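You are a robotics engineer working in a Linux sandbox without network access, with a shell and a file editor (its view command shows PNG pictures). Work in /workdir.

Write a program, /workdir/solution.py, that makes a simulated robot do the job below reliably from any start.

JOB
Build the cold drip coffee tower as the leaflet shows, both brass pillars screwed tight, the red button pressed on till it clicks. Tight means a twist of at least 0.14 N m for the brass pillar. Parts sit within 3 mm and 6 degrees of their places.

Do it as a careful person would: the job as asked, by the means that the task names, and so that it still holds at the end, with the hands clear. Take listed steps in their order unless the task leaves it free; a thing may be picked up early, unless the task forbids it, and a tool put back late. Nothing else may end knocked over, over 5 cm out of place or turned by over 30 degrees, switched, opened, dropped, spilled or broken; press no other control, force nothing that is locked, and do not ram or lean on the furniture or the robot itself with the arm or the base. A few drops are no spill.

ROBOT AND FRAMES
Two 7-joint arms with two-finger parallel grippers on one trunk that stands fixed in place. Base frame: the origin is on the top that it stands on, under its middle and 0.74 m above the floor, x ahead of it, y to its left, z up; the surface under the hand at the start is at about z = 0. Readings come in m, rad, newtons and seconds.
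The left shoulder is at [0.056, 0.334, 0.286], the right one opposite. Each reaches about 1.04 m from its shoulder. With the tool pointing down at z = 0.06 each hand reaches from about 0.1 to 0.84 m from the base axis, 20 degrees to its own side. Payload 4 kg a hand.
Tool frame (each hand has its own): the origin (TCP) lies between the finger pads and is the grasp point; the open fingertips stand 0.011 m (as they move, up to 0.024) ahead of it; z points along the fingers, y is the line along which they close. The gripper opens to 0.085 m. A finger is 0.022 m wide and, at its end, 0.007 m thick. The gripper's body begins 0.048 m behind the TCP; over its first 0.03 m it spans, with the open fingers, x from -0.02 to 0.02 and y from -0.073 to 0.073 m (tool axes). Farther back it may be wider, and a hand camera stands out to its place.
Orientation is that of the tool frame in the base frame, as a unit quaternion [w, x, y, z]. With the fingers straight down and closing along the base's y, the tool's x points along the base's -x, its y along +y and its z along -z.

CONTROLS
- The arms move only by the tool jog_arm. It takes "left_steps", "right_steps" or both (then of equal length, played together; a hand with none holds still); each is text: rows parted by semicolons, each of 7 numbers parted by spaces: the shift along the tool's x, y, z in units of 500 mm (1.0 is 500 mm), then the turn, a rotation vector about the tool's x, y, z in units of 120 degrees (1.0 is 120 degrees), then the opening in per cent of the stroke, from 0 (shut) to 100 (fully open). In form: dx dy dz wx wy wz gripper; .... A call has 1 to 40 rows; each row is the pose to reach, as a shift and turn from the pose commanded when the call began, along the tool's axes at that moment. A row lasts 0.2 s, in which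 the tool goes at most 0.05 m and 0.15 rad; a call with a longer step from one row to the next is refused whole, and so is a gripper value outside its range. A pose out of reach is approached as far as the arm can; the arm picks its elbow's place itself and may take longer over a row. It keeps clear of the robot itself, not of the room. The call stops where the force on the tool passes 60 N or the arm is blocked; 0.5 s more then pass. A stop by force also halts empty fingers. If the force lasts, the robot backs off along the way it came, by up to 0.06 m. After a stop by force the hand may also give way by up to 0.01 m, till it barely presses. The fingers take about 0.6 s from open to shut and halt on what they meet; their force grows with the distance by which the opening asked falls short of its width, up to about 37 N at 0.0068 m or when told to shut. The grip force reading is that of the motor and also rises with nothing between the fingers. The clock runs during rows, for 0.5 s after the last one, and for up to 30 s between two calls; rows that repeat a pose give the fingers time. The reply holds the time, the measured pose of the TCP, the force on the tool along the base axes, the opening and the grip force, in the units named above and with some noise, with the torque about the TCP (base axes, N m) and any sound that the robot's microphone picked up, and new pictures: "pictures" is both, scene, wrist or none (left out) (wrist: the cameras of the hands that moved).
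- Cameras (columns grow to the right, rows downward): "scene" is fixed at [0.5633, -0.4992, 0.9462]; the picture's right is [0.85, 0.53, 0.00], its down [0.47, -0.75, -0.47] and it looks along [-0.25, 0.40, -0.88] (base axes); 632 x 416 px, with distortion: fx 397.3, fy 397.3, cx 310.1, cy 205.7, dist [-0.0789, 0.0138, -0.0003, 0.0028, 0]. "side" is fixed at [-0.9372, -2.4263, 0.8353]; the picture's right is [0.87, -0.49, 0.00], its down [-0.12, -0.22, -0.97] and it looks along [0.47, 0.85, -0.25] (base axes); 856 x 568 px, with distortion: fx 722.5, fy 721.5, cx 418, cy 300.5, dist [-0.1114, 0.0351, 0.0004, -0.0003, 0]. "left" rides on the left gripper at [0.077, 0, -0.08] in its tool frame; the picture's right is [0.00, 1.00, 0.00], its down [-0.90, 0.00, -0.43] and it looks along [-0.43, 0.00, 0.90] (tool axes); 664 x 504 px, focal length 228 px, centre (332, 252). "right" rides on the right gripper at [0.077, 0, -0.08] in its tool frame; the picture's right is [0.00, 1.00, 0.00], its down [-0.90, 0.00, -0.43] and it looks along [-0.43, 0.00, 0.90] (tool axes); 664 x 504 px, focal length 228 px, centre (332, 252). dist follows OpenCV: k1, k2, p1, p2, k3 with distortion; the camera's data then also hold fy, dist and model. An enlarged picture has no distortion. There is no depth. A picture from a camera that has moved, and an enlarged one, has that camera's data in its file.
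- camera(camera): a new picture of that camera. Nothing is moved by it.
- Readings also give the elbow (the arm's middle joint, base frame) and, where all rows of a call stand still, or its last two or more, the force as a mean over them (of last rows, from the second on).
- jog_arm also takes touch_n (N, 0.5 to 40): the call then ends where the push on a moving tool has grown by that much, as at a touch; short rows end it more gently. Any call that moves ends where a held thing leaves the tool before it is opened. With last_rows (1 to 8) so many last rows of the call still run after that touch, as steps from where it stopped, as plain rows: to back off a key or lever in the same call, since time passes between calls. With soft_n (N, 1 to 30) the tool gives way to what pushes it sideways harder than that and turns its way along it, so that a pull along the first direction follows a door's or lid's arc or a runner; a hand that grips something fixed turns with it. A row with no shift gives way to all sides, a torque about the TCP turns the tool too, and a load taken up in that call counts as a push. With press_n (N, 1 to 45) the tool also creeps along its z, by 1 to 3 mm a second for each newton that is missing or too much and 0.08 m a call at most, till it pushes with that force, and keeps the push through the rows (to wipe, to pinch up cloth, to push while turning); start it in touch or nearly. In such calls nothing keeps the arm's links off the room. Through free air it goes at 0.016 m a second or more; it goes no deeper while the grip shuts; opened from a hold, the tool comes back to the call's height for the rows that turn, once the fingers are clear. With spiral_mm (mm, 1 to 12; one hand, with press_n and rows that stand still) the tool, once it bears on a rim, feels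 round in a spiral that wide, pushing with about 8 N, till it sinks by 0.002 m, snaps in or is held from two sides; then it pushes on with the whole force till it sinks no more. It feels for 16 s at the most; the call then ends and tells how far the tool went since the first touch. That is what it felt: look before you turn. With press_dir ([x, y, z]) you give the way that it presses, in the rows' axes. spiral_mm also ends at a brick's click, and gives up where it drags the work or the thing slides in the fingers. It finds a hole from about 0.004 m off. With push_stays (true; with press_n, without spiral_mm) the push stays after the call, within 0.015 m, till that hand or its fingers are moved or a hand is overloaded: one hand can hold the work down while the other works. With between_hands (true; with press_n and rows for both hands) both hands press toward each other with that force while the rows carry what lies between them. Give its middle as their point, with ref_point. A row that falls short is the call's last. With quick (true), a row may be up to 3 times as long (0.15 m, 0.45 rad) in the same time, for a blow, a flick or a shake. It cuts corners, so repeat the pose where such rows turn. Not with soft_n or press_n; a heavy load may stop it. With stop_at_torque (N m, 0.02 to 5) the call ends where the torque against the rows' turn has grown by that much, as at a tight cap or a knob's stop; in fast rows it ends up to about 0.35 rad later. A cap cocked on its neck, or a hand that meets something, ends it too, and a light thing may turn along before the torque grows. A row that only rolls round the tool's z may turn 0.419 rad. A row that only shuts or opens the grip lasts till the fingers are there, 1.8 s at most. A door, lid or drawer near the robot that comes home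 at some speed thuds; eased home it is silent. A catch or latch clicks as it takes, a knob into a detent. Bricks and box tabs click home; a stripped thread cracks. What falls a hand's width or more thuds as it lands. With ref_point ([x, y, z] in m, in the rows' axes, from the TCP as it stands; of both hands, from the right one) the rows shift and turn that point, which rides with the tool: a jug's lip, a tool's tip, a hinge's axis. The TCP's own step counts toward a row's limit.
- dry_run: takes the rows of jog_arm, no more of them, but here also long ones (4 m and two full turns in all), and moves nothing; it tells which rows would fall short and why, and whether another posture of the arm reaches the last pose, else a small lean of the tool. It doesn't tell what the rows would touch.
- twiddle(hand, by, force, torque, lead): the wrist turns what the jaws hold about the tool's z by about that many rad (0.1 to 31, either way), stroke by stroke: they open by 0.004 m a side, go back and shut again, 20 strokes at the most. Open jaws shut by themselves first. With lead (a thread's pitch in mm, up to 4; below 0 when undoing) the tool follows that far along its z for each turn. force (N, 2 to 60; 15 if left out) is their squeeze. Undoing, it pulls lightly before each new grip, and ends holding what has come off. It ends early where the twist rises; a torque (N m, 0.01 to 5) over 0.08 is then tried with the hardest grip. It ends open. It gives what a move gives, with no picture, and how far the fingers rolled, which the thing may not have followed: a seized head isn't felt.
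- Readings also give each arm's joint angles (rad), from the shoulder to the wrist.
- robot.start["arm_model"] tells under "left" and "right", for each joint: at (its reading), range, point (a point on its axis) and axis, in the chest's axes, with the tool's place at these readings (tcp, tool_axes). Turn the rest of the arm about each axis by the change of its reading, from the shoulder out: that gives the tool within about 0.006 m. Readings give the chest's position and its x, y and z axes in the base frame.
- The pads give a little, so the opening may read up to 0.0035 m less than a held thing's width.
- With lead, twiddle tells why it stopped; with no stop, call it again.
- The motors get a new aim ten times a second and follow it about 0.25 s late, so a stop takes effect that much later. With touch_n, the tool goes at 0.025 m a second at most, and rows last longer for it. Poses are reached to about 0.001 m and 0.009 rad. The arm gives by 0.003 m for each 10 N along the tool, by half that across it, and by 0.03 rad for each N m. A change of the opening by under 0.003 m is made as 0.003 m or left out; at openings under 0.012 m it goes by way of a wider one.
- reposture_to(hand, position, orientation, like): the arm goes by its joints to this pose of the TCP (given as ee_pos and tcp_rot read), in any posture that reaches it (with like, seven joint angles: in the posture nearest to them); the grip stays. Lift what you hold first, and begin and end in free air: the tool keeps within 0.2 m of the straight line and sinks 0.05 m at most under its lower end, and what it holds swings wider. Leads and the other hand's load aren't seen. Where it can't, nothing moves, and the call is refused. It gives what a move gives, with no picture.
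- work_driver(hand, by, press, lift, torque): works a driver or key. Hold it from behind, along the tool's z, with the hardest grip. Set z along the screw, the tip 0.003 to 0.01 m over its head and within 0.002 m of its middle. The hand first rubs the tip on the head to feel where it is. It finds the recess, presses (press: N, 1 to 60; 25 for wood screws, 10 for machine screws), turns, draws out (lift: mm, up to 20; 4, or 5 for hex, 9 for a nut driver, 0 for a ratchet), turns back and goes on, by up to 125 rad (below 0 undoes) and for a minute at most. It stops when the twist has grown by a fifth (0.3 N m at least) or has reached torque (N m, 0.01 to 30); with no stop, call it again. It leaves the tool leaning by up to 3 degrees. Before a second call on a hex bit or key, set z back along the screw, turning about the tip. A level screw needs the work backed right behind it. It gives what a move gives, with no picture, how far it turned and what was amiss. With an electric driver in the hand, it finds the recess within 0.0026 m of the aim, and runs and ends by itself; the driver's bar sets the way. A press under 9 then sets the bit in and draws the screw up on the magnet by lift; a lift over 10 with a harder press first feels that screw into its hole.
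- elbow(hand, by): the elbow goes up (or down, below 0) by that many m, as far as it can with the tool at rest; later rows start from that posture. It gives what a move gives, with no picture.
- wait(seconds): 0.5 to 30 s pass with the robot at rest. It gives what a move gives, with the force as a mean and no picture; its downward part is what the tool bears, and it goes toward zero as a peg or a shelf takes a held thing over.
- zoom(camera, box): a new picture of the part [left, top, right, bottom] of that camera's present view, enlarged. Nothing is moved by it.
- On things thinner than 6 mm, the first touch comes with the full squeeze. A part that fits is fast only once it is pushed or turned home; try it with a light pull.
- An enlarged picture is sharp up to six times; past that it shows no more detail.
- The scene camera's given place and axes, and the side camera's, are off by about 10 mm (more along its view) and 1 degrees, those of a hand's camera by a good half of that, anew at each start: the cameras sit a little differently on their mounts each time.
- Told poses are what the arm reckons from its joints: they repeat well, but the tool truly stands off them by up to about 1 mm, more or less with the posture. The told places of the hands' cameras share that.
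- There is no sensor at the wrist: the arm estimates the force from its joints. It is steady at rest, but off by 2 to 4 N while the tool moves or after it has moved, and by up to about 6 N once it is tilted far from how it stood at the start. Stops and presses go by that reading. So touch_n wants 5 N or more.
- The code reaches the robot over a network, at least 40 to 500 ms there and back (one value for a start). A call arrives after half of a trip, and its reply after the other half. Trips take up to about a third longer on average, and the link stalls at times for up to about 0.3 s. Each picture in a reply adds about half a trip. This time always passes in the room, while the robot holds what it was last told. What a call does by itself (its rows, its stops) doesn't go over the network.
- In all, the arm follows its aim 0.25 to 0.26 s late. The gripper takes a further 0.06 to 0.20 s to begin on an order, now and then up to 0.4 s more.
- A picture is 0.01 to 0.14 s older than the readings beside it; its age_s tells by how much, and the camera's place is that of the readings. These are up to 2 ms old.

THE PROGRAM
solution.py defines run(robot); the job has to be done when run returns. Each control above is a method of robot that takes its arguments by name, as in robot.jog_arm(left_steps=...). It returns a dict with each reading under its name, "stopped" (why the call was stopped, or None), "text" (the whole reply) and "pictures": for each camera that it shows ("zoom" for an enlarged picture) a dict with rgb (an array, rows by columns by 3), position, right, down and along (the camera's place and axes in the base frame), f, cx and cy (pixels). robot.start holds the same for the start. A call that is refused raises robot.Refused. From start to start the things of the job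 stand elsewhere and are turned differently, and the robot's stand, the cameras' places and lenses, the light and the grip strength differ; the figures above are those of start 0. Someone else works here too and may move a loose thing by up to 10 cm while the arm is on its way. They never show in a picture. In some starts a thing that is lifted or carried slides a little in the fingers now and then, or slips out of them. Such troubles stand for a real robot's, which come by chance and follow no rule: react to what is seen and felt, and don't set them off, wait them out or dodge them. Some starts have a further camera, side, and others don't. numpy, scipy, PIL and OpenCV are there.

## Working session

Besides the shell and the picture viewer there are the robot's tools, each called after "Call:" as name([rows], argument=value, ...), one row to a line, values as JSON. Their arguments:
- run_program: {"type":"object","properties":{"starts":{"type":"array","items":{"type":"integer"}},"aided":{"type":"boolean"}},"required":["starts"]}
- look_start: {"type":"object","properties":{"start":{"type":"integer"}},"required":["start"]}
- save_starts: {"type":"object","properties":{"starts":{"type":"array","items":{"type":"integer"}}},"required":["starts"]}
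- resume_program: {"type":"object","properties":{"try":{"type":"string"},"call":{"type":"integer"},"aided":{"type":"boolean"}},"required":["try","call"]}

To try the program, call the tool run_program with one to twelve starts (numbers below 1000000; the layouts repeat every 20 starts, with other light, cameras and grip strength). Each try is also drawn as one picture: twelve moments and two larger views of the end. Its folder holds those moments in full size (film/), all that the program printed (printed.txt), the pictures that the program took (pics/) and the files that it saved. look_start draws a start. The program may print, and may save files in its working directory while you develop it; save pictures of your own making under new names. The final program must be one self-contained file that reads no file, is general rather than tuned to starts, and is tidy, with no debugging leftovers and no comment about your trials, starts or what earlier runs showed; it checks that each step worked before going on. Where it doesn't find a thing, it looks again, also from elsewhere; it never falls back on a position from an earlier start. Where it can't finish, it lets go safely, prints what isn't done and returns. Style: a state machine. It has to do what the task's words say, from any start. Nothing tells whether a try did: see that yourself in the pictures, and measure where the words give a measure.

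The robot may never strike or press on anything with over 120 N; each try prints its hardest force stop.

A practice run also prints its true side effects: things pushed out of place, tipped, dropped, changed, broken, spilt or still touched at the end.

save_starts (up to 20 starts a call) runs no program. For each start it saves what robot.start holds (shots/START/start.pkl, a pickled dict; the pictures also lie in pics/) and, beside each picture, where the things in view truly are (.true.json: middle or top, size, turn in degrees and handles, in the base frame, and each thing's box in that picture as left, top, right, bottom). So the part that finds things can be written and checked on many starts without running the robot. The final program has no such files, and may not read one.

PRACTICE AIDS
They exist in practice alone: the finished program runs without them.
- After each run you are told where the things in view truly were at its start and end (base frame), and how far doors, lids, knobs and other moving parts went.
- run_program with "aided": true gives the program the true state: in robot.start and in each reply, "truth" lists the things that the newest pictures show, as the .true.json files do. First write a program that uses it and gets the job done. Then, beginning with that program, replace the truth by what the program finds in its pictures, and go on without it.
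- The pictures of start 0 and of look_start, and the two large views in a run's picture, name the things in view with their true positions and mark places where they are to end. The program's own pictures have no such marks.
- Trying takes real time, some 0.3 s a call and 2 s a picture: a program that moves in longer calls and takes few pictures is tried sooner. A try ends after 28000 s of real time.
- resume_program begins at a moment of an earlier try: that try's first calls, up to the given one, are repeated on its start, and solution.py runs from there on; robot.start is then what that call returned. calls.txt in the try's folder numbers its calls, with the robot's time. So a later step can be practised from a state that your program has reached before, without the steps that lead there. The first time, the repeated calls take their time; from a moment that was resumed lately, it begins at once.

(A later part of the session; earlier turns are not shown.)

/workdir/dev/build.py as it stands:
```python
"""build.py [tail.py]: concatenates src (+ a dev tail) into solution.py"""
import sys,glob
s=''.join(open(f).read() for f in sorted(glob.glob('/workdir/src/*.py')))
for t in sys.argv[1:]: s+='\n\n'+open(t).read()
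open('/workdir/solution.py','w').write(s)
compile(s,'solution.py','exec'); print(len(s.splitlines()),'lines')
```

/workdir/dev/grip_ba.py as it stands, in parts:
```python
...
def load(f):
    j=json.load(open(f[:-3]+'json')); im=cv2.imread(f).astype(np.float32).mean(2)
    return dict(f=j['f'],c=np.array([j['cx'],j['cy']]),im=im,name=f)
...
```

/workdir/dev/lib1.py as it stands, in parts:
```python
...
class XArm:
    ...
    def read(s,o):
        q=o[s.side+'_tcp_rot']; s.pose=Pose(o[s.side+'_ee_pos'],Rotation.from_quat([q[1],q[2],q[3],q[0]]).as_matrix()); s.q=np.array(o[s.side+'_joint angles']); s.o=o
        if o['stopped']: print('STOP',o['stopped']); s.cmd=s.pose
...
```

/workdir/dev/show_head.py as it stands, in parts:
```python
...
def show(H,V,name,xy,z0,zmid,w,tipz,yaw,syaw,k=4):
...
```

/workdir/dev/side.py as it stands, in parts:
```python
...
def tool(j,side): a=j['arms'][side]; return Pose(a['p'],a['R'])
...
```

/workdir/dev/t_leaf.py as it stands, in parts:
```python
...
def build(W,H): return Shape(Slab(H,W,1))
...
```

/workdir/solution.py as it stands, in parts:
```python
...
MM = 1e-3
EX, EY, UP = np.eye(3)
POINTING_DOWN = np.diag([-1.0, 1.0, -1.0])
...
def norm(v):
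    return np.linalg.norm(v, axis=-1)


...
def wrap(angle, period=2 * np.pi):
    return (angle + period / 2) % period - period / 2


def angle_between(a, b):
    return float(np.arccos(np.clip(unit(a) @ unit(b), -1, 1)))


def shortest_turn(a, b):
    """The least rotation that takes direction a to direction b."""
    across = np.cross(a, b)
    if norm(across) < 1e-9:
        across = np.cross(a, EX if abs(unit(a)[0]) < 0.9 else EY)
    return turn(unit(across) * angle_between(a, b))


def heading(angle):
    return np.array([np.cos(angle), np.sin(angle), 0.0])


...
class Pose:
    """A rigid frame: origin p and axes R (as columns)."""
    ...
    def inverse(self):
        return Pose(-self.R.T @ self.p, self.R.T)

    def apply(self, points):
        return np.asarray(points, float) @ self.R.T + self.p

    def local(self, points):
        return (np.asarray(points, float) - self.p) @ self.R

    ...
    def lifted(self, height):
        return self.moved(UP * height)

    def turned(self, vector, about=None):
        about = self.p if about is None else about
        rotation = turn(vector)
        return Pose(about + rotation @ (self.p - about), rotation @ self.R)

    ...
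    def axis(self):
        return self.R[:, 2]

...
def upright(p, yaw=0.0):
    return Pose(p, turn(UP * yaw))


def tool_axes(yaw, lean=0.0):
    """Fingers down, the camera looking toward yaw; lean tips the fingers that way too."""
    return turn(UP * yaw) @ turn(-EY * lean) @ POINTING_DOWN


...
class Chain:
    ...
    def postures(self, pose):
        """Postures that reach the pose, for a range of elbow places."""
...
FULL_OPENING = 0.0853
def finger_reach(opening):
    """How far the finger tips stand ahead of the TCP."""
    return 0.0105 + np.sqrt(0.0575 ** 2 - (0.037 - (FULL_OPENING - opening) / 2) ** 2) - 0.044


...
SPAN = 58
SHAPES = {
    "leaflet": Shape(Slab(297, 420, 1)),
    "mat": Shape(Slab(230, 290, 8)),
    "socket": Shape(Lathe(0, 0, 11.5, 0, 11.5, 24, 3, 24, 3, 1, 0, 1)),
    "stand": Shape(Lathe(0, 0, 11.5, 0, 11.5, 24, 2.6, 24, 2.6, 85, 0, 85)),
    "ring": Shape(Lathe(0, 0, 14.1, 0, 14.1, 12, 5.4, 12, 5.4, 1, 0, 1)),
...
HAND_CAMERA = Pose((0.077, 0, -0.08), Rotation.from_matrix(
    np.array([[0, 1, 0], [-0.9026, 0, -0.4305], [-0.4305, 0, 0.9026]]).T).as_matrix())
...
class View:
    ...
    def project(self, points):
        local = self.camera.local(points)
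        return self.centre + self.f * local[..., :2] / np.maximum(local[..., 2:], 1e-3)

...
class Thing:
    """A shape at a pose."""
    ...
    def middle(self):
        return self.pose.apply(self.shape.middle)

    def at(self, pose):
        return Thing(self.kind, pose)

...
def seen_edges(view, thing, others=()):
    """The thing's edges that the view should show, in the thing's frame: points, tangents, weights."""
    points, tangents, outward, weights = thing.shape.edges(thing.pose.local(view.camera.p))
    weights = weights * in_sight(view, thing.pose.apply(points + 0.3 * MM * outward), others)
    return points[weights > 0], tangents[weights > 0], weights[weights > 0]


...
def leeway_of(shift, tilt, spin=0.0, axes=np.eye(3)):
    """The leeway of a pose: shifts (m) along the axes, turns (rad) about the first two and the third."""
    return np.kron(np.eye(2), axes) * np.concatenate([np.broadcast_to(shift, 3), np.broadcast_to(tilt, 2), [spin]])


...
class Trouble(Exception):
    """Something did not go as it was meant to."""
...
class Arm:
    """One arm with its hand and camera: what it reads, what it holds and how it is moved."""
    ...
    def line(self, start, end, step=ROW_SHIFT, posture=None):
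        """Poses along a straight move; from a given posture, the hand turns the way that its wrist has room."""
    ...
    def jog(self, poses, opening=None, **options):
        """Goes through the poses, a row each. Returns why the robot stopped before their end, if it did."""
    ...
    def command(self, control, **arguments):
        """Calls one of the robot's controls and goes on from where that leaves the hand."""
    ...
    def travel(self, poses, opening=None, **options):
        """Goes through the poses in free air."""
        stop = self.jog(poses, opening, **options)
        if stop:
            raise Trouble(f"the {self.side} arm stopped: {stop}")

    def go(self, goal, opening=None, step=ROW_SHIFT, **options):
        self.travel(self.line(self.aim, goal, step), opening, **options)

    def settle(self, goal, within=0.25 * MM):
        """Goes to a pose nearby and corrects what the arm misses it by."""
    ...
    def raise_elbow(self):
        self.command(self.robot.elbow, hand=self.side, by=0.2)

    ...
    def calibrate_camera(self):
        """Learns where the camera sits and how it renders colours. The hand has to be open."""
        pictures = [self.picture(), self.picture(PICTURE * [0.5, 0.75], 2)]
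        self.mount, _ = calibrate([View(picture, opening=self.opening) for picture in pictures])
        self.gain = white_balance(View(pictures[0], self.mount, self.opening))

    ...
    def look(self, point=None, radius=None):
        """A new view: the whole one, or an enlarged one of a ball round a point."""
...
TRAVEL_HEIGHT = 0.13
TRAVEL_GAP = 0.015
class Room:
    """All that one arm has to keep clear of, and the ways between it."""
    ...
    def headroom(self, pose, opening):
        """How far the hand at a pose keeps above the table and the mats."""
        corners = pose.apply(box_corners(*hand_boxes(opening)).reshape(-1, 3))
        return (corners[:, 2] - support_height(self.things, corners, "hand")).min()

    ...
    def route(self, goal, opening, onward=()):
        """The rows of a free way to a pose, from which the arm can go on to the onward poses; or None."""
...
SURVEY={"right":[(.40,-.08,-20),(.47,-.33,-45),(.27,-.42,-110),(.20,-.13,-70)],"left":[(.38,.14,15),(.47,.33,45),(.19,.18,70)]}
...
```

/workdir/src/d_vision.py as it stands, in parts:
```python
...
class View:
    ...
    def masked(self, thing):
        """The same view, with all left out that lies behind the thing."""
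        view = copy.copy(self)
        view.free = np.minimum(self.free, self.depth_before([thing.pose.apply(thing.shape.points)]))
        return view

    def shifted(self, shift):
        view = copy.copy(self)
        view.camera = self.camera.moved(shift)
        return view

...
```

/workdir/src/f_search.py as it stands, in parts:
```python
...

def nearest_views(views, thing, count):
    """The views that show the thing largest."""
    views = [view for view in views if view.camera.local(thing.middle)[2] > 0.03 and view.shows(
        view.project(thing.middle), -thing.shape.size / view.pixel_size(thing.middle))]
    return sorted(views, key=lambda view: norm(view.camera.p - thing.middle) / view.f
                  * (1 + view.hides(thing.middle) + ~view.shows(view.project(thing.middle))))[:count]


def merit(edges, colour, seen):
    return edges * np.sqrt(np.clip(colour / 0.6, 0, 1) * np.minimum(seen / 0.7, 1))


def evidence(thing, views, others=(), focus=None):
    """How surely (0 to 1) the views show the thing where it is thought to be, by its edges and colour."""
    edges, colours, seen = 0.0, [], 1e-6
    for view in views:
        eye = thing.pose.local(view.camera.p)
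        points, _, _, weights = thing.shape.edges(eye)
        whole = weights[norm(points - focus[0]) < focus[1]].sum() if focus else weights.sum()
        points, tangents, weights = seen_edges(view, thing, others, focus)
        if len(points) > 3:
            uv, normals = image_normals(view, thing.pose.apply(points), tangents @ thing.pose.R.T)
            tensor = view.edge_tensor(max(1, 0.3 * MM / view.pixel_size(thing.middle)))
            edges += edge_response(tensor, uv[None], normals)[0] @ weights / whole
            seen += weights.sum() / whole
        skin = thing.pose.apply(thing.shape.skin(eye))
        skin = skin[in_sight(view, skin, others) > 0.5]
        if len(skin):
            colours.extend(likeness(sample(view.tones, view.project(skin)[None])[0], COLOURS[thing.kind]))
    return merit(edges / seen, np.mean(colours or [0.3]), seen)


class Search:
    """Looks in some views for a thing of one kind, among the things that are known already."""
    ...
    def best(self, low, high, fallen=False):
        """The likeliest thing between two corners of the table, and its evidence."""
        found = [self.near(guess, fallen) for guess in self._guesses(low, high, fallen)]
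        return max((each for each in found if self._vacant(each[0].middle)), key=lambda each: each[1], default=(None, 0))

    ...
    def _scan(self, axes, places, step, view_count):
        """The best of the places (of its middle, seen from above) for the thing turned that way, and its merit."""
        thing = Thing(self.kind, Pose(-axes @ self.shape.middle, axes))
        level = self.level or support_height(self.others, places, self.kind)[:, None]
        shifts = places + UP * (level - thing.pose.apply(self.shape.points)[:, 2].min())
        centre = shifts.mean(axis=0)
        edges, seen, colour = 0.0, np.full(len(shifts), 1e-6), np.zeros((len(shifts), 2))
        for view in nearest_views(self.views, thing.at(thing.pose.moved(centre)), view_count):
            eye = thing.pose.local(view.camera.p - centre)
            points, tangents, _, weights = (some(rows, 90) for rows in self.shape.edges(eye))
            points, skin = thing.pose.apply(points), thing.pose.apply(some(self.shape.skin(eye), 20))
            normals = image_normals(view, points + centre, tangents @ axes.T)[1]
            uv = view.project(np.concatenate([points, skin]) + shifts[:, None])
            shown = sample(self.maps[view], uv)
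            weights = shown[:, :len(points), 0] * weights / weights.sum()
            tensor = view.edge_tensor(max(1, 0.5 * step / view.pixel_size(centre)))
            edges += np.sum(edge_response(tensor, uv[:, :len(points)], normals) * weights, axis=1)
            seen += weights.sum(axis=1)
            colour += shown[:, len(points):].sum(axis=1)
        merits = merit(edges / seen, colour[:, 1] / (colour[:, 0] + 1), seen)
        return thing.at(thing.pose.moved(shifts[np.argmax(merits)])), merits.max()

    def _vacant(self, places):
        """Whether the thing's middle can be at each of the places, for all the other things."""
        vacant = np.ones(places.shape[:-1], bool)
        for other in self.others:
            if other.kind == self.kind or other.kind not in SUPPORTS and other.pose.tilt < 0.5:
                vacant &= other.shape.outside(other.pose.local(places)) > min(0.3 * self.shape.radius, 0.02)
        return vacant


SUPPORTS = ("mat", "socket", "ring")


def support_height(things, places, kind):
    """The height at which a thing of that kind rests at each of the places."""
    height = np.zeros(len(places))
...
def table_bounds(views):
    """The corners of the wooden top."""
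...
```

View /workdir/dev/t.png

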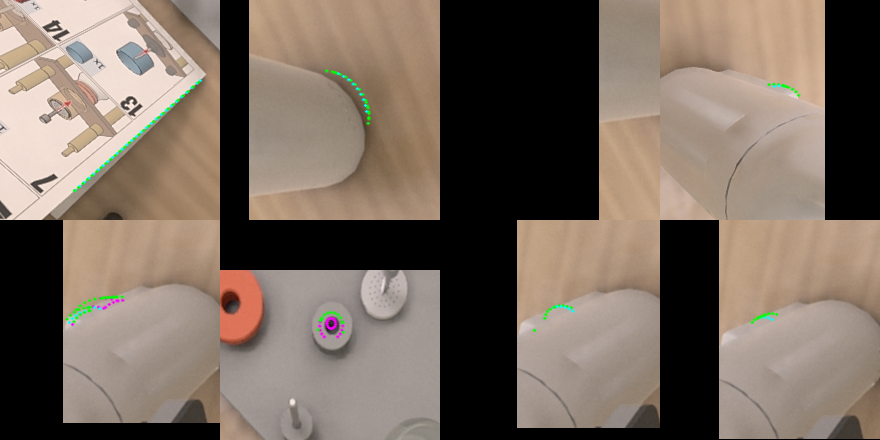

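```bash
cd /workdir; python3 - <<'E'
s=open('src/f_search.py').read()
s=s.replace("    return edges * np.sqrt(np.clip(colour / 0.6, 0, 1) * np.minimum(seen / 0.7, 1))","    return edges * np.sqrt(np.clip(colour / 0.6, 0, 1)) * np.minimum(seen / 0.55, 1)")
s=s.replace("    edges, colours, seen = 0.0, [], 1e-6\n","    edges, colours, seen = 0.0, [], [1e-6]\n")
s=s.replace("            seen += weights.sum() / whole\n","            seen.append(weights.sum() / whole)\n")
s=s.replace("    return merit(edges / seen, np.mean(colours or [0.3]), seen)","    return merit(edges / sum(seen), np.mean(colours or [0.3]), max(seen))")
s=s.replace("edges, seen, colour = 0.0, np.full(len(shifts), 1e-6), np.zeros((len(shifts), 2))","edges, seen, colour = 0.0, [np.full(len(shifts), 1e-6)], np.zeros((len(shifts), 2))")
s=s.replace("            seen += weights.sum(axis=1)\n","            seen.append(weights.sum(axis=1))\n")
s=s.replace("merits = merit(edges / seen, colour[:, 1] / (colour[:, 0] + 1), seen)","merits = merit(edges / sum(seen), colour[:, 1] / (colour[:, 0] + 1), np.max(seen, axis=0))")
s=s.replace("        vacant = np.ones(places.shape[:-1], bool)\n","        vacant = np.all(norm(places[..., None, :2] - ROBOT_FEET) > 0.055, axis=-1) | (self.kind in (\"leaflet\", \"mat\"))\n")
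s=s.replace('''SUPPORTS = ("mat", "socket", "ring")

''','''''')
s=s.replace('''def nearest_views(''','''SUPPORTS = ("mat", "socket", "ring")
ROBOT_FEET = np.array([(0.06, 0.33), (0, 0), (0.06, -0.33)])


def nearest_views(''')
s=s.replace("        return vacant\n\n\n\n","        return vacant\n\n\n")
open('src/f_search.py','w').write(s)
E
cat > src/i_steps.py <<'E'


# ------------------------------------------------------------ leaflet's steps

class Grip(NamedTuple):
    """How a part is taken, in mm: the finger tips' height on it, its width there, and how much less is asked."""
    tips: float
    width: float
    squeeze: float = 8


GRIPS = {
    "coaster": Grip(3.5, 58), "carafe": Grip(16, 56), "collar": Grip(6, 46, 3), "deck": Grip(-2, 60),
    "pillar": Grip(30, 18), "chamber": Grip(26, 42), "filter": Grip(36, 12, 12), "spreader": Grip(6, 46),
    "finial": Grip(4, 18), "seat": Grip(28, 19.6), "rod": Grip(40, 5.2), "tank": Grip(16, 58),
    "lid": Grip(12, 19.6), "button": Grip(4, 16),
}


class Mate(NamedTuple):
    """The spot that takes a part: on what an earlier step built, where on that (mm) and how far round it to look."""
    step: str
    x: float
    z: float
    radius: float

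    @property
    def focus(self):
        return np.array([self.x, 0, self.z]) * MM, self.radius * MM


class Step(NamedTuple):
    """A part, its mates, how far below them it ends (mm) and over how much of that way it is guided."""
    name: str
    kind: str
    mates: tuple
    depth: float
    guided: float


STUDS = Mate("base", -SPAN, 121, 24), Mate("base", SPAN, 121, 24)
PINS = Mate("first pillar", 0, 87, 24), Mate("second pillar", 0, 87, 24)
STEPS = (
    Step("coaster", "coaster", (Mate("base", 0, 20.3, 38),), 2.3, 2.3),
    Step("carafe", "carafe", (Mate("coaster", 0, 9, 32),), 2.8, 2.8),
    Step("collar", "collar", (Mate("carafe", 0, 56, 26),), 6, 6),
    Step("lower deck", "deck", STUDS, 21, 21),
    Step("first pillar", "pillar", STUDS[:1], 13, 13),
    Step("second pillar", "pillar", STUDS[1:], 13, 13),
    Step("chamber", "chamber", (Mate("lower deck", 0, 8, 45),), 14, 14),
    Step("filter", "filter", (Mate("chamber", 0, 52, 26),), 48, 48),
    Step("spreader", "spreader", (Mate("chamber", 0, 52, 26),), 6, 6),
    Step("upper deck", "deck", PINS, 20.2, 20.2),
    Step("first finial", "finial", PINS[:1], 12.2, 12.2),
    Step("second finial", "finial", PINS[1:], 12.2, 12.2),
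    Step("seat", "seat", (Mate("upper deck", 0, 8, 45),), 22.2, 10.2),
    Step("rod", "rod", (Mate("seat", 0, 40, 18),), 27, 27),
    Step("tank", "tank", (Mate("seat", 0, 40, 32),), 13.8, 13.8),
    Step("lid", "lid", (Mate("tank", 0, 46, 33),), 7, 7),
    Step("button", "button", (Mate("rod", 0, 85, 12),), 10, 10),
)


def hold_on(kind, spin, lean):
    """The tool's pose in the frame of a part that it grips, spun about the part's axis and leaning from it."""
    grip, axes = GRIPS[kind], tool_axes(spin, lean)
    tips = np.array([np.clip(lean / 0.5, -1, 1) * 7 * MM, 0, finger_reach(grip.width * MM)])
    return Pose(UP * (grip.tips + 4.5 * abs(np.sin(lean))) * MM - axes @ tips, axes)


def spins_of(kind):
    return np.radians(np.arange(0, 360, 10 if SHAPES[kind].round else 180))
E
cat > src/j_scene.py <<'E'


# ----------------------------------------------------------------- the table

SURE, LIKELY = 0.4, 0.25
SEARCH_ORDER = ("leaflet mat mat base deck deck coaster tank collar chamber spreader seat pillar pillar filter "
                "finial finial button lid stand carafe ring").split()


class Scene:
    """What is known of the table: the things that stay, the loose parts and the tower as far as it is built."""

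    def __init__(self):
        self.fixed, self.loose, self.tower = [], [], {}
        self.low, self.high = np.array([-0.06, -0.6]), np.array([0.66, 0.62])

    def things(self, *without):
        return [thing for thing in (*self.fixed, *self.loose, *self.tower.values()) if thing not in without]

    def room(self, arm, *without):
        return Room(arm, self.things(*without), self.high + 0.01)

    def add(self, thing):
        if thing.kind == "stand":
            self.fixed.append(Thing("socket", thing.pose))
            self.loose.append(Thing("rod", thing.pose))
        elif thing.kind == "base":
            self.tower["base"] = thing
        else:
            (self.loose if thing.kind in GRIPS else self.fixed).append(thing)

    def around(self, place, radius):
        """The corners of the piece of table round a place."""
        return np.maximum(place[:2] - radius, self.low), np.minimum(place[:2] + radius, self.high)

    @property
    def platform(self):
        """The highest board of the tower."""
        return [thing for thing in self.tower.values() if not thing.shape.round][-1]

    @property
    def top(self):
        return max(thing.pose.p[2] + thing.shape.height for thing in self.tower.values())

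    def move_tower(self, thing, pose):
        """Takes the whole tower along with one of its parts, which was seen at a new pose."""
        change = pose * thing.pose.inverse()
        for part in self.tower.values():
            part.pose = change * part.pose

    def spots(self, step):
        """Where the step's mates are."""
        return [self.tower[mate.step].pose.apply(mate.focus[0]) for mate in step.mates]

    def seated(self, step, spots):
        """The pose in which the step's part ends."""
        yaw = np.arctan2(*(spots[-1] - spots[0])[1::-1])
        return upright(np.mean(spots, axis=0) - UP * step.depth * MM, yaw)
E
cat > src/k_job.py <<'E'


# ------------------------------------------------------------ state machine

SURVEY_POSES = {"right": ((0.40, -0.08, -20), (0.47, -0.33, -45), (0.27, -0.42, -110), (0.20, -0.13, -70)),
                "left": ((0.38, 0.14, 15), (0.47, 0.33, 45), (0.19, 0.18, 70))}
TRIES_A_STEP = 6
TOUCH = 7.0
TIGHT = 0.2


class State(enum.Enum):
    SURVEY, CHOOSE, APPROACH, LOCATE, PICK, CARRY, ALIGN, INSERT, SCREW, CLICK, RELEASE, VERIFY, RECOVER, \
        FINISH, DONE = range(15)


class Plan(NamedTuple):
    """How a part is to be taken: the hand's pose in the part's frame, and its opening on the way there."""
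    hold: Pose
    opening: float


def camera_at(place, yaw, lean):
    """The pose of the tool that has its camera at a place."""
    axes = tool_axes(yaw, lean)
    return Pose(place - axes @ HAND_CAMERA.p, axes)


class Builder:
    """Builds the tower. Each state is the method of its name, which returns the next state."""

    def __init__(self, robot):
        self.robot, self.scene = robot, Scene()
        self.arms = right, left = Arm(robot, "right"), Arm(robot, "left")
        right.other, left.other = left, right
        self.arm, self.step, self.part, self.plan, self.seat = right, None, None, None, None
        self.tries, self.trouble = 0, None

    def run(self):
        state = State.SURVEY
        while state is not State.DONE:
            try:
                state = getattr(self, state.name.lower())()
            except (Trouble, self.robot.Refused) as trouble:
                self.trouble, self.tries = trouble, self.tries + 1
                print(f"{self.step.name if self.step else 'start'}, {state.name.lower()}: {trouble}")
                state = State.RECOVER if self.tries < TRIES_A_STEP and self.step else State.FINISH

    # .................................................................. states

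    def survey(self):
        """Looks over the whole table and finds all that stands on it."""
        for arm in self.arms:
            arm.calibrate_camera()
            arm.go(arm.aim.lifted(max(0, 0.34 - arm.aim.p[2])))
        views = self.overview()
        self.scene.low, self.scene.high = table_bounds(views)
        for kind in SEARCH_ORDER:
            thing = self.seek(kind, views, self.scene.low, self.scene.high)
            if thing:
                self.scene.add(thing)
        if not self.scene.tower:
            raise Trouble("the base is not to be seen")
        return State.CHOOSE

    def choose(self):
        """Takes up the leaflet's next step."""
        step = next((step for step in STEPS if step.name not in self.scene.tower), None)
        if step is None:
            return State.FINISH
        if step is not self.step:
            self.step, self.tries = step, 0
        parts = [thing for thing in self.scene.loose if thing.kind == step.kind]
        if not parts:
            raise Trouble("its place is not known")
        self.part = min(parts, key=lambda part: norm(part.middle - self.scene.tower["base"].middle))
        return State.APPROACH

    def approach(self):
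        """Chooses the arm and the grip, and brings the hand over the part."""
        on_left = self.part.middle[1] > self.scene.tower["base"].pose.p[1]
        for self.arm in self.arms[::-1] if on_left else self.arms:
            self.watch_tower(self.arm.other)
            room = self.scene.room(self.arm)
            for self.plan in self.grips(self.arm, self.part):
                grasp = self.part.pose * self.plan.hold
                above = self.above(grasp, TRAVEL_HEIGHT)
                rows = room.route(above, self.plan.opening, [grasp])
                if rows:
                    self.arm.travel(rows, self.plan.opening)
                    return State.LOCATE
        raise Trouble("neither hand can get at it")

    def locate(self):
        """Looks from close by where the part and its neighbours are now."""
        arm, part = self.arm, self.part
        views = [arm.look(), arm.look(part.middle, part.shape.size + 0.015)]
        moved = self.recheck_neighbours(views[0])
        search = Search(part.kind, views[1:], self.scene.things(part))
        seen, sure = search.near(part)
        if sure < LIKELY:
            seen = self.seek(part.kind, views, *self.scene.around(part.middle, 0.14), without=part)
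        if not seen:
            self.scene.loose.remove(part)
            raise Trouble("it is no longer where it was")
        moved |= norm(seen.middle - part.middle) > 0.008 or angle_between(seen.pose.axis, part.pose.axis) > 0.1
        part.pose = seen.pose if not part.shape.round else Pose(
            seen.pose.p, shortest_turn(part.pose.axis, seen.pose.axis) @ part.pose.R)
        return State.APPROACH if moved else State.PICK

    def pick(self):
        """Closes the fingers on the part and lifts it."""
        arm, part, grip = self.arm, self.part, GRIPS[self.part.kind]
        over = self.above(part.pose * self.plan.hold, part.pose.apply(part.shape.points)[:, 2].max() + 0.012)
        arm.go(over)
        views, others = [arm.look(part.middle, part.shape.size + 0.005)], self.scene.things(part)
        seen = fit(part, views, leeway_of([0.002, 0.002, 0.0007], 0.02 * (part.pose.tilt > 0.01),
                                          0.02 * (not part.shape.round)), others)
        if evidence(seen, views, others) < LIKELY:
            arm.go(self.above(over, TRAVEL_HEIGHT))
            raise Trouble("it is not under the hand")
        part.pose = seen.pose
        grasp = part.pose * self.plan.hold
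        arm.go(self.above(grasp, over.p[2] - 0.025))
        arm.go(grasp, step=0.005, touch_n=12)
        arm.grip((grip.width - grip.squeeze) * MM)
        if not -4.5 < arm.opening / MM - grip.width < 2:
            raise Trouble(f"the fingers closed to {arm.opening / MM:.0f} mm, not on it")
        held = arm.pose.inverse() * part.pose
        self.scene.loose.remove(part)
        arm.load = part.at(held.moved(-EY * held.apply(UP * grip.tips * MM)[1]))
        arm.go(arm.aim.lifted(0.03), step=0.015)
        return State.CARRY

    def carry(self):
        """Brings the part over the tower, a little aside so that the camera sees where it is to go."""
        arm, room = self.arm, self.scene.room(self.arm)
        self.seat = self.scene.seated(self.step, self.scene.spots(self.step))
        for seated in self.placings(room):
            over = seated.lifted(self.scene.top + 0.015 - self.seat.p[2])
            for aside in ((-0.06, 0, 0),) if self.part.shape.round else ((-0.03, 0.06, 0), (-0.03, -0.06, 0)):
                peek = over.moved(over.R @ aside)
                rows = room.gap(peek, arm.opening, arm.load) > 0.008 and room.route(peek, arm.opening, [over, seated])
                if rows:
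                    arm.travel(rows)
                    self.seated_hand = seated
                    return State.ALIGN
        raise Trouble("the hand finds no way to its place")

    def align(self):
        """Brings the part just over its mate, and measures with both cameras how the two stand."""
        arm, step, scene = self.arm, self.step, self.scene
        before = scene.spots(step)
        if self.track_tower(arm):
            return State.CARRY
        views = [arm.look(spot, mate.radius * MM + 0.005).masked(arm.held)
                 for mate, spot in zip(step.mates, scene.spots(step))]
        mates = [self.measure_mate(mate, [view], 0.002) for mate, view in zip(step.mates, views)]
        self.seat = scene.seated(step, [thing.pose.apply(mate.focus[0]) for mate, thing in zip(step.mates, mates)])
        hover = self.hand_for(self.seat).lifted((step.guided + 7) * MM)
        arm.go(hover.lifted(max(0, arm.aim.p[2] - hover.p[2])))
        arm.go(hover, step=0.005, touch_n=TOUCH)
        self.measure_load(mates)
        return State.INSERT

    def insert(self):
        """Lowers the part into its place until it bears."""
        arm, step = self.arm, self.step
        seated = self.hand_for(self.seat)
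        arm.settle(seated.lifted((step.guided + 3) * MM))
        end = -4 * MM if step.kind != "filter" else (step.depth + 1.5 - GRIPS["filter"].tips) * MM
        arm.jog(arm.line(arm.aim, arm.aim.lifted(seated.p[2] + end - arm.pose.p[2]), 0.002), touch_n=TOUCH)
        short = arm.pose.p[2] - seated.p[2]
        if step.kind != "filter" and short > step.guided * MM - 1.2 * MM:
            arm.jog([arm.aim] * 3, press_n=10, spiral_mm=3)
        return {"pillar": State.SCREW, "button": State.CLICK}.get(step.kind, State.RELEASE)

    def screw(self):
        """Turns the pillar down its stud until it is tight."""
        arm = self.arm
        arm.load = None
        for _ in range(4):
            arm.command(self.robot.twiddle, hand=arm.side, by=31, force=20, torque=TIGHT, lead=1.5)
            if "twist" in arm.told:
                break
        arm.asked = arm.opening
        return State.RELEASE

    def click(self):
        """Presses the button onto the rod."""
        self.arm.jog([self.arm.aim] * 15, press_n=32)
        return State.RELEASE

    def release(self):
        """Opens the fingers and draws the hand up and away."""
        arm = self.arm
        arm.load = None
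        arm.grip((GRIPS[self.step.kind].width + 12) * MM)
        arm.go(self.above(arm.aim, max(self.scene.top, self.seat.p[2] + self.part.shape.height) + 0.02), step=0.02)
        return State.VERIFY

    def verify(self):
        """Sees whether the part sits where it should."""
        arm, part = self.arm, self.part.at(self.seat)
        others = self.scene.things()
        arm.grip(FULL_OPENING)
        side = arm.other.look(part.middle, max(part.shape.size + 0.015, 0.05))
        views = [arm.look(part.middle, part.shape.size + 0.008), self.registered(side.masked(part), side)]
        seen = fit(part, views, leeway_of([0.0015, 0.0015, 0.003], 0.04, 0.02 * (not part.shape.round)), others)
        self.checked = seen, evidence(seen, views, others), views
        self.scene.tower[self.step.name] = part.at(Pose([*seen.pose.p[:2], part.pose.p[2]], seen.pose.R if part.kind == "rod" else part.pose.R))
        return State.CHOOSE

    def recover(self):
        """Frees the hand and finds the part again."""
        return State.FINISH

    def finish(self):
        """Clears the hands and tells what is left undone."""
        left = [step.name for step in STEPS if step.name not in self.scene.tower]
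        print("Not done: " + ", ".join(left) if left else "The tower is built.")
        return State.DONE

    # ................................................................. looking

    def overview(self):
        """Views of the whole table from above."""
        views = []
        for arm in self.arms:
            for i, (x, y, yaw) in enumerate(SURVEY_POSES[arm.side]):
                place = np.array([x, y, 0.4])
                rows = self.scene.room(arm).route(camera_at(place, np.radians(yaw), np.radians(-8)), FULL_OPENING)
                if rows:
                    arm.travel(rows, FULL_OPENING)
                    if i == 0:
                        arm.raise_elbow()
                    views += [arm.look(), arm.look(place * [1, 1, 0], 0.2)]
        return views

    def seek(self, kind, views, low, high, without=None, fallen=False):
        """Finds a thing between two corners of the table; where the views leave doubt, it looks closer."""
        others = self.scene.things(without)
        for _ in range(3):
            thing, sure = Search(kind, views, others).best(low, high, fallen)
            if sure >= SURE:
                return thing
            if sure < 0.15 or kind in ("leaflet", "mat"):
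                return None
            closer = self.look_closer(thing)
            thing, sure = Search(kind, closer, others).near(thing, fallen) if closer else (thing, sure)
            if sure >= 0.32:
                return thing
            others = [*others, thing]
        return None

    def look_closer(self, thing):
        """An enlarged view of a thing from above, by a free hand."""
        arms = sorted(self.arms, key=lambda arm: norm(arm.chain.shoulder - thing.middle))
        for arm in (arm for arm in arms if not arm.load):
            room = self.scene.room(arm)
            seen = (arm.pose * HAND_CAMERA).local(thing.middle)
            if seen[2] < 0.3 and abs(seen[0]) < 0.6 * seen[2] and -0.9 * seen[2] < seen[1] < 0.1 * seen[2]:
                return [arm.look(thing.middle, thing.shape.size + 0.015)]
            yaw = Pose(R=arm.pose.R @ POINTING_DOWN).yaw
            for spin in np.radians([0, 45, -45, 90, -90, 135, -135, 180]):
                goal = camera_at(thing.middle * [1, 1, 0] + UP * 0.28 - 0.05 * heading(yaw + spin), yaw + spin, 0)
                rows = room.gap(goal, FULL_OPENING) > TRAVEL_GAP and room.route(goal, FULL_OPENING)
                if rows:
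                    arm.travel(rows, FULL_OPENING)
                    return [arm.look(thing.middle, thing.shape.size + 0.015)]
        return []

    def recheck_neighbours(self, view):
        """Looks whether the things round the part are still in their places. Tells whether one has moved."""
        return False

    def track_tower(self, arm):
        """Brings the tower's known place up to date. Tells whether it has moved much."""
        platform = self.scene.platform
        others = self.scene.things(platform)
        views = [arm.look(platform.middle, 0.1).masked(arm.held)]
        seen = fit(platform, views, leeway_of([0.003, 0.003, 0.001], 0, 0.04), others)
        self.tracked = seen, evidence(seen, views, others), views
        self.scene.move_tower(platform, seen.pose)
        return False

    def measure_mate(self, mate, views, spread):
        thing = self.scene.tower[mate.step]
        return fit(thing, views, leeway_of([spread, spread, 0.0007]), self.scene.things(thing), mate.focus)

    def registered(self, masked, view, things=None, foci=None):
        """The other hand's view, shifted to agree with what the working hand has measured of the tower."""
        mates = self.step.mates
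        things = things or [self.scene.tower[mate.step] for mate in mates]
        thing, mate = min(zip(things, mates), key=lambda pair: norm(pair[0].middle - view.camera.p))
        leeway = leeway_of([0.002, 0.002, 0.001], axes=view.camera.R)
        seen = fit(thing, [masked], leeway, self.scene.things(self.scene.tower[mate.step]), mate.focus if len(mates) < 2 else None)
        self.registration = seen, masked
        return view.shifted(thing.pose.p - seen.pose.p)

    def measure_load(self, mates):
        """Measures how the part sits in the fingers."""
        arm, held = self.arm, self.arm.held
        side = arm.other.look(held.pose.p, max(held.shape.size + 0.015, 0.05))
        views = [arm.look(held.middle, held.shape.size + 0.008), self.registered(side.masked(held), side, mates)]
        leeway = leeway_of([0.001, 0.0005, 0.003], [0.008, 0.04], 0.005 * (not held.shape.round), arm.pose.R)
        seen = fit(held, views, leeway, self.scene.things())
        self.measured = held, seen, evidence(seen, views, self.scene.things()), views
        arm.load = arm.load.at(arm.pose.inverse() * seen.pose)

    # ................................................................ planning

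    @staticmethod
    def above(pose, height):
        """The pose, drawn back along its fingers until their tips are at a height."""
        return pose.moved(pose.axis * max(0, height + 0.025 - pose.p[2]) / pose.axis[2])

    def hand_for(self, seat):
        """The pose of the hand that has its load at the seat, turned as was planned."""
        planned = self.seated_hand * self.arm.load.pose
        spin = wrap(planned.yaw - seat.yaw)
        if not self.part.shape.round:
            spin = np.pi * round(spin / np.pi)
        return seat.turned(UP * spin) * self.arm.load.pose.inverse()

    def watch_tower(self, arm):
        """Puts an idle hand aside, where its camera sees the step's place."""
        spot = np.mean(self.scene.spots(self.step), axis=0)
        room, posts = self.scene.room(arm), self.scene.tower["base"].pose.yaw
        bearings = arm.outward[1] * np.radians([90, 75, 105, 60])
        for bearing in sorted(bearings, key=lambda bearing: abs(np.sin(bearing - posts)) < 0.35):
            place = spot * [1, 1, 0] + 0.33 * heading(bearing) + UP * max(0.23, spot[2] + 0.1)
            goal = camera_at(place, bearing + np.pi, np.radians(22))
            if norm(goal.p - arm.aim.p) < 0.04 and norm(goal.R - arm.aim.R).sum() < 0.3:
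                return
            rows = room.gap(goal, FULL_OPENING) > 0.025 and room.route(goal, FULL_OPENING)
            if rows:
                return arm.travel(rows, FULL_OPENING)
        raise Trouble(f"the {arm.side} hand finds no place to wait")

    def grips(self, arm, part):
        """The ways to take the part that leave the hand room, the best first."""
        room, width = self.scene.room(arm, part), GRIPS[part.kind].width * MM
        for lean in np.radians([0]):
            plans = []
            for spin in spins_of(part.kind):
                hold = hold_on(part.kind, spin, lean)
                grasp = part.pose * hold
                if room.headroom(grasp, width) < 1.5 * MM or not len(arm.chain.postures(grasp)):
                    continue
                for slack in (0.024, 0.012):
                    opening = min(width + slack, FULL_OPENING)
                    gap = min(room.gap(grasp, width), *(room.gap(grasp.moved(-back * grasp.axis), opening)
                                                        for back in (0, 0.02, 0.045, 0.08)))
                    if gap > 0.002:
                        cost = self.turning(arm, grasp) + (0.024 - slack) * 150 - 300 * min(gap, 0.015)
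                        plans.append((cost, Plan(hold, opening)))
            yield from (plan for _, plan in sorted(plans, key=lambda each: each[0])[:24])

    def placings(self, room):
        """The poses of the hand, with its load seated, that leave it room, the best first."""
        arm, found = self.arm, []
        opening = (GRIPS[self.step.kind].width + 12) * MM
        for spin in spins_of(self.step.kind):
            seated = self.seat.turned(UP * spin) * arm.load.pose.inverse()
            lowest = 0.016 * (self.step.kind == "filter")
            room = self.scene.room(arm, *(self.scene.tower[mate.step] for mate in self.step.mates if mate.step != "base"))
            gap = min(room.gap(seated.lifted(lowest + up), opening) for up in (0.012, 0.03, 0.06))
            found.append((self.turning(arm, seated) - 400 * min(gap, 0.012), seated))
        return [seated for _, seated in sorted(found, key=lambda each: each[0])]

    @staticmethod
    def turning(arm, goal):
        """What it costs the arm to turn its hand to a pose: the turn itself, and nearness to the wrist's limit."""
        reach = goal.p - arm.chain.shoulder
        wrist = wrap(Pose(R=goal.R @ POINTING_DOWN).yaw - np.arctan2(reach[1], reach[0]) - np.pi) * -arm.outward[1]
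        return 0.4 * abs(wrist - arm.posture[6]) + 3 * max(0, abs(wrist) - 2.1)


def run(robot):
    Builder(robot).run()
E
cat > dev/tail_log.py <<'E'
# ======== dev only ========
import pickle, time, traceback
np.set_printoptions(precision=2,suppress=True,linewidth=200)
_LOG=open('log.txt','w',buffering=1)
def log(*a): print(*a,file=_LOG)
def _mm(p): return np.round(np.array(p)*1000,1)
def _t(t): return f'{t.kind}{_mm(t.pose.p)} lean{np.round(np.degrees(t.pose.axis[:2]),1)}'+('' if t.shape.round else f' yaw {np.degrees(t.pose.yaw):.1f}')
_KEYS=('time:','chest ','left_','right_','left joints','right joints')
class Rec:
    def __init__(s,r): s.r=r; s.start=r.start; s.Refused=r.Refused; s.calls=[]; s.n=globals().get('CALL0',0); s.t=0; s.save('start',{},r.start)
    def save(s,n,k,o): s.calls.append((s.n,n,k,{**o,'pictures':{c:{a:b for a,b in p.items() if a!='rgb'} for c,p in o.get('pictures',{}).items()}}))
    def __getattr__(s,n):
        def f(**k):
            s.n+=1
            try: o=getattr(s.r,n)(**k)
            except s.Refused as e: log(f'  #{s.n} {n} REFUSED {e}'); s.calls.append((s.n,n,k,str(e))); raise
            s.save(n,k,o); s.t=o.get('time',s.t)
            side=k.get('hand') or ('left' if 'left_steps' in k else 'right')
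            extra=' | '.join(l for l in o['text'].split('\n') if l and not l.startswith(_KEYS)) if n not in('zoom','camera') else ''
            opts={a:b for a,b in k.items() if not a.endswith('_steps')}
            if n not in('zoom','camera') and (extra or opts or o['stopped']):
                log(f'  #{s.n} t{s.t} {n} {opts} p{_mm(o[side+"_ee_pos"])} F{o[side+"_wrist_force"]} w{o[side+"_grip_width"]*1000:.1f} g{o[side+"_gripper_force"]} {extra}')
            return o
        return f
def _ov(v,things,others,focus=None):
    im=(255*np.clip(v.rgb/255,0,1)**.7).astype(np.uint8)[:,:,::-1].copy()
    for t in things:
        p,_,w=seen_edges(v,t,[o for o in others if o.shape is not t.shape or norm(o.pose.p-t.pose.p)>.012],focus)
        for (a,b),ww in zip(v.project(t.pose.apply(p))-.5,w): cv2.circle(im,(int(a*16),int(b*16)),20,(0,255,0) if ww>.9 else (255,255,0) if ww>.4 else (255,0,255),-1,cv2.LINE_AA,4)
    return im
_fit=fit; _B=[]; _DEPTH=[0]
def fit(thing,views,leeway,others=(),focus=None):
    out=_fit(thing,views,leeway,others,focus); import sys; who=sys._getframe(1).f_code.co_name
    if who!='near':
        b=_B[0]; d=out.pose.p-thing.pose.p; e=[round(float(evidence(out,[v],others,focus)),2) for v in views]
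        log(f'  fit#{b.robot.n} {who} {_t(out)} d{_mm(d)} tool-d{_mm(d@b.arm.pose.R)} ev{e}')
        cv2.imwrite(f'f{b.robot.n:03d}_{who}_{thing.kind}{len(_DEPTH)}.jpg',np.hstack([_ov(v,[out],others,focus) for v in views]),[1,80]); _DEPTH.append(0)
    return out
def _wrap(cls,name,show):
    g=getattr(cls,name)
    def f(s,*a,**k):
        t0=time.time(); o=g(s,*a,**k); m=show(s,o,a)
        if m: log(m,f'[{time.time()-t0:.0f}s]')
        return o
    setattr(cls,name,f)
_wrap(Search,'best',lambda s,o,a:f'  search {s.kind} {o[1]:.2f} '+(_t(o[0]) if o[0] else ''))
_near=Search.near
def near(s,*a,**k):
    import sys; o=_near(s,*a,**k)
    if sys._getframe(1).f_code.co_name not in('best','<listcomp>'): log(f'  near {o[1]:.2f} {_t(o[0])}')
    return o
Search.near=near
def _snap(b):
    T=lambda t:(t.kind,t.pose.p.tolist(),t.pose.R.tolist()); s=b.scene
    return dict(fixed=[T(t) for t in s.fixed],loose=[T(t) for t in s.loose],tower={k:T(t) for k,t in s.tower.items()},low=s.low.tolist(),high=s.high.tolist(),
                arms=[(a.mount.p.tolist(),a.mount.R.tolist(),np.array(a.gain).tolist(),a.asked,{k:np.array(v).tolist() for k,v in vars(a.chain).items() if k!='tool'},a.chain.tool.p.tolist(),a.chain.tool.R.tolist()) for a in b.arms],call=b.robot.n)
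_SNAPS={}
def _state(name):
    g=getattr(Builder,name)
    def f(b):
        if name=='choose' and b.scene.tower:
            _SNAPS[b.robot.n]=_snap(b); pickle.dump(_SNAPS,open('snaps.pkl','wb'))
            if len(b.scene.tower)-1>=globals().get('STOP_AFTER',99): return State.DONE
        if name=='survey' and 'SNAP' in globals():
            T=lambda k,p,R:Thing(k,Pose(p,R)); s=b.scene; s.fixed=[T(*t) for t in SNAP['fixed']]; s.loose=[T(*t) for t in SNAP['loose']]; s.tower={k:T(*t) for k,t in SNAP['tower'].items()}; s.low,s.high=np.array(SNAP['low']),np.array(SNAP['high'])
            for a,m in zip(b.arms,SNAP['arms']): a.mount=Pose(m[0],m[1]); a.gain=np.array(m[2]); a.asked=m[3]
            return State.CHOOSE
        if name not in('choose',): log(f'{"== " if name=="approach" else ""}{name} {b.step.name if b.step else ""} {b.arm.side} #{b.robot.n} t{b.robot.t} real{time.time()-_T0:.0f}')
        try: o=g(b)
        except Exception as e: log('  !!',type(e).__name__,e); raise
        if name in('insert','screw','click') and b.arm.load: log('  RESULT',b.step.name,'off',_mm(b.arm.held.pose.p-b.seat.p))
        if name=='approach': log('  plan',b.arm.side,'yaw',round(np.degrees(Pose(R=b.arm.pose.R@POINTING_DOWN).yaw)),'open',round(b.plan.opening*1000),'q',b.arm.posture)
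        if name=='pick': log('  grip',round(b.arm.opening*1000,1))
        if name=='carry': log('  yaw',round(np.degrees(Pose(R=b.arm.pose.R@POINTING_DOWN).yaw)),'q',b.arm.posture,'grip',round(b.arm.opening*1000,1))
        return o
    setattr(Builder,name,f)
for _s in State:
    if _s is not State.DONE: _state(_s.name.lower())
_T0=time.time()
def run(robot):
    r=Rec(robot)
    if 'SNAP' in globals() and 'arm_model' not in r.start: r.start={**r.start,'arm_model':SNAP['arm_model']}
    b=Builder(r); _B.append(b)
    try: b.run()
    except Exception: log(traceback.format_exc()); print(traceback.format_exc()[-600:])
    finally: pickle.dump(r.calls,open('calls.pkl','wb'))
E
python3 dev/build.py dev/tail_log.py
```

```text
1753 lines
```

Call:
run_program(starts=[0])

```text
start 0: the program ran to its end; ended at 170 s after 89 calls; force stops 0; side effects: drip collar is still touched; picture: runs/013_start0/film.png
truly, at the start (base frame, m): drip tower base middle [0.299, 0.06, 0.061], turned -89.0 degrees; cork coaster middle [0.288, 0.214, 0.021], turned -93.0 degrees; glass carafe middle [0.324, -0.148, 0.036], turned 165.0 degrees; carafe collar middle [0.322, -0.285, 0.015], turned -98.0 degrees; walnut deck middle [0.363, 0.37, 0.02], turned -93.0 degrees; walnut deck middle [0.452, 0.364, 0.02], turned -93.0 degrees; pillar finial middle [0.383, 0.263, 0.019], turned 13.0 degrees; pillar finial middle [0.389, 0.095, 0.011], turned 179.0 degrees; amber coffee chamber middle [0.2, -0.205, 0.026], turned 171.0 degrees; stem filter middle [0.401, -0.239, 0.03], turned -169.0 degrees; drip spreader middle [0.452, -0.006, 0.007], turned -125.0 degrees; drip valve seat middle [0.563, -0.327, 0.02], turned 154.0 degrees; valve rod middle [0.415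, -0.337, 0.05], turned -90.0 degrees; blue water tank middle [0.21, -0.325, 0.023], turned -58.0 degrees; tank lid middle [0.163, -0.103, 0.01], turned 24.0 degrees; brass pillar middle [0.45, 0.244, 0.051], turned -93.0 degrees
truly, at the end (base frame, m): drip tower base middle [0.299, 0.06, 0.061], turned -89.0 degrees; cork coaster middle [0.299, 0.06, 0.022], turned -64.0 degrees; glass carafe middle [0.298, 0.059, 0.052], turned 145.0 degrees; carafe collar middle [0.322, -0.286, 0.015], turned -97.0 degrees; walnut deck middle [0.363, 0.37, 0.02], turned -93.0 degrees; walnut deck middle [0.452, 0.364, 0.02], turned -93.0 degrees; pillar finial middle [0.383, 0.263, 0.019], turned 13.0 degrees; pillar finial middle [0.389, 0.095, 0.011], turned 179.0 degrees; amber coffee chamber middle [0.2, -0.205, 0.026], turned 171.0 degrees; stem filter middle [0.401, -0.239, 0.03], turned -169.0 degrees; drip spreader middle [0.452, -0.006, 0.007], turned -125.0 degrees; drip valve seat middle [0.563, -0.327, 0.02], turned 154.0 degrees; valve rod middle [0.415, -0.337, 0.05], turned -90.0 degrees; blue water tank middle [0.21, -0.325, 0.023], turned -58.0 degrees; brass pillar middle [0.45, 0.244, 0.051], turned -93.0 degrees; brass pillar middle [0.447, 0.189, 0.051], turned -93.0 degrees
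collar, pick: the right arm stopped: stopped in row 1 (right hand): the held thing left the tool; the commanded pose is now the measured one
Not done: collar, lower deck, first pillar, second pillar, chamber, filter, spreader, upper deck, first finial, second finial, seat, rod, tank, lid, button
```

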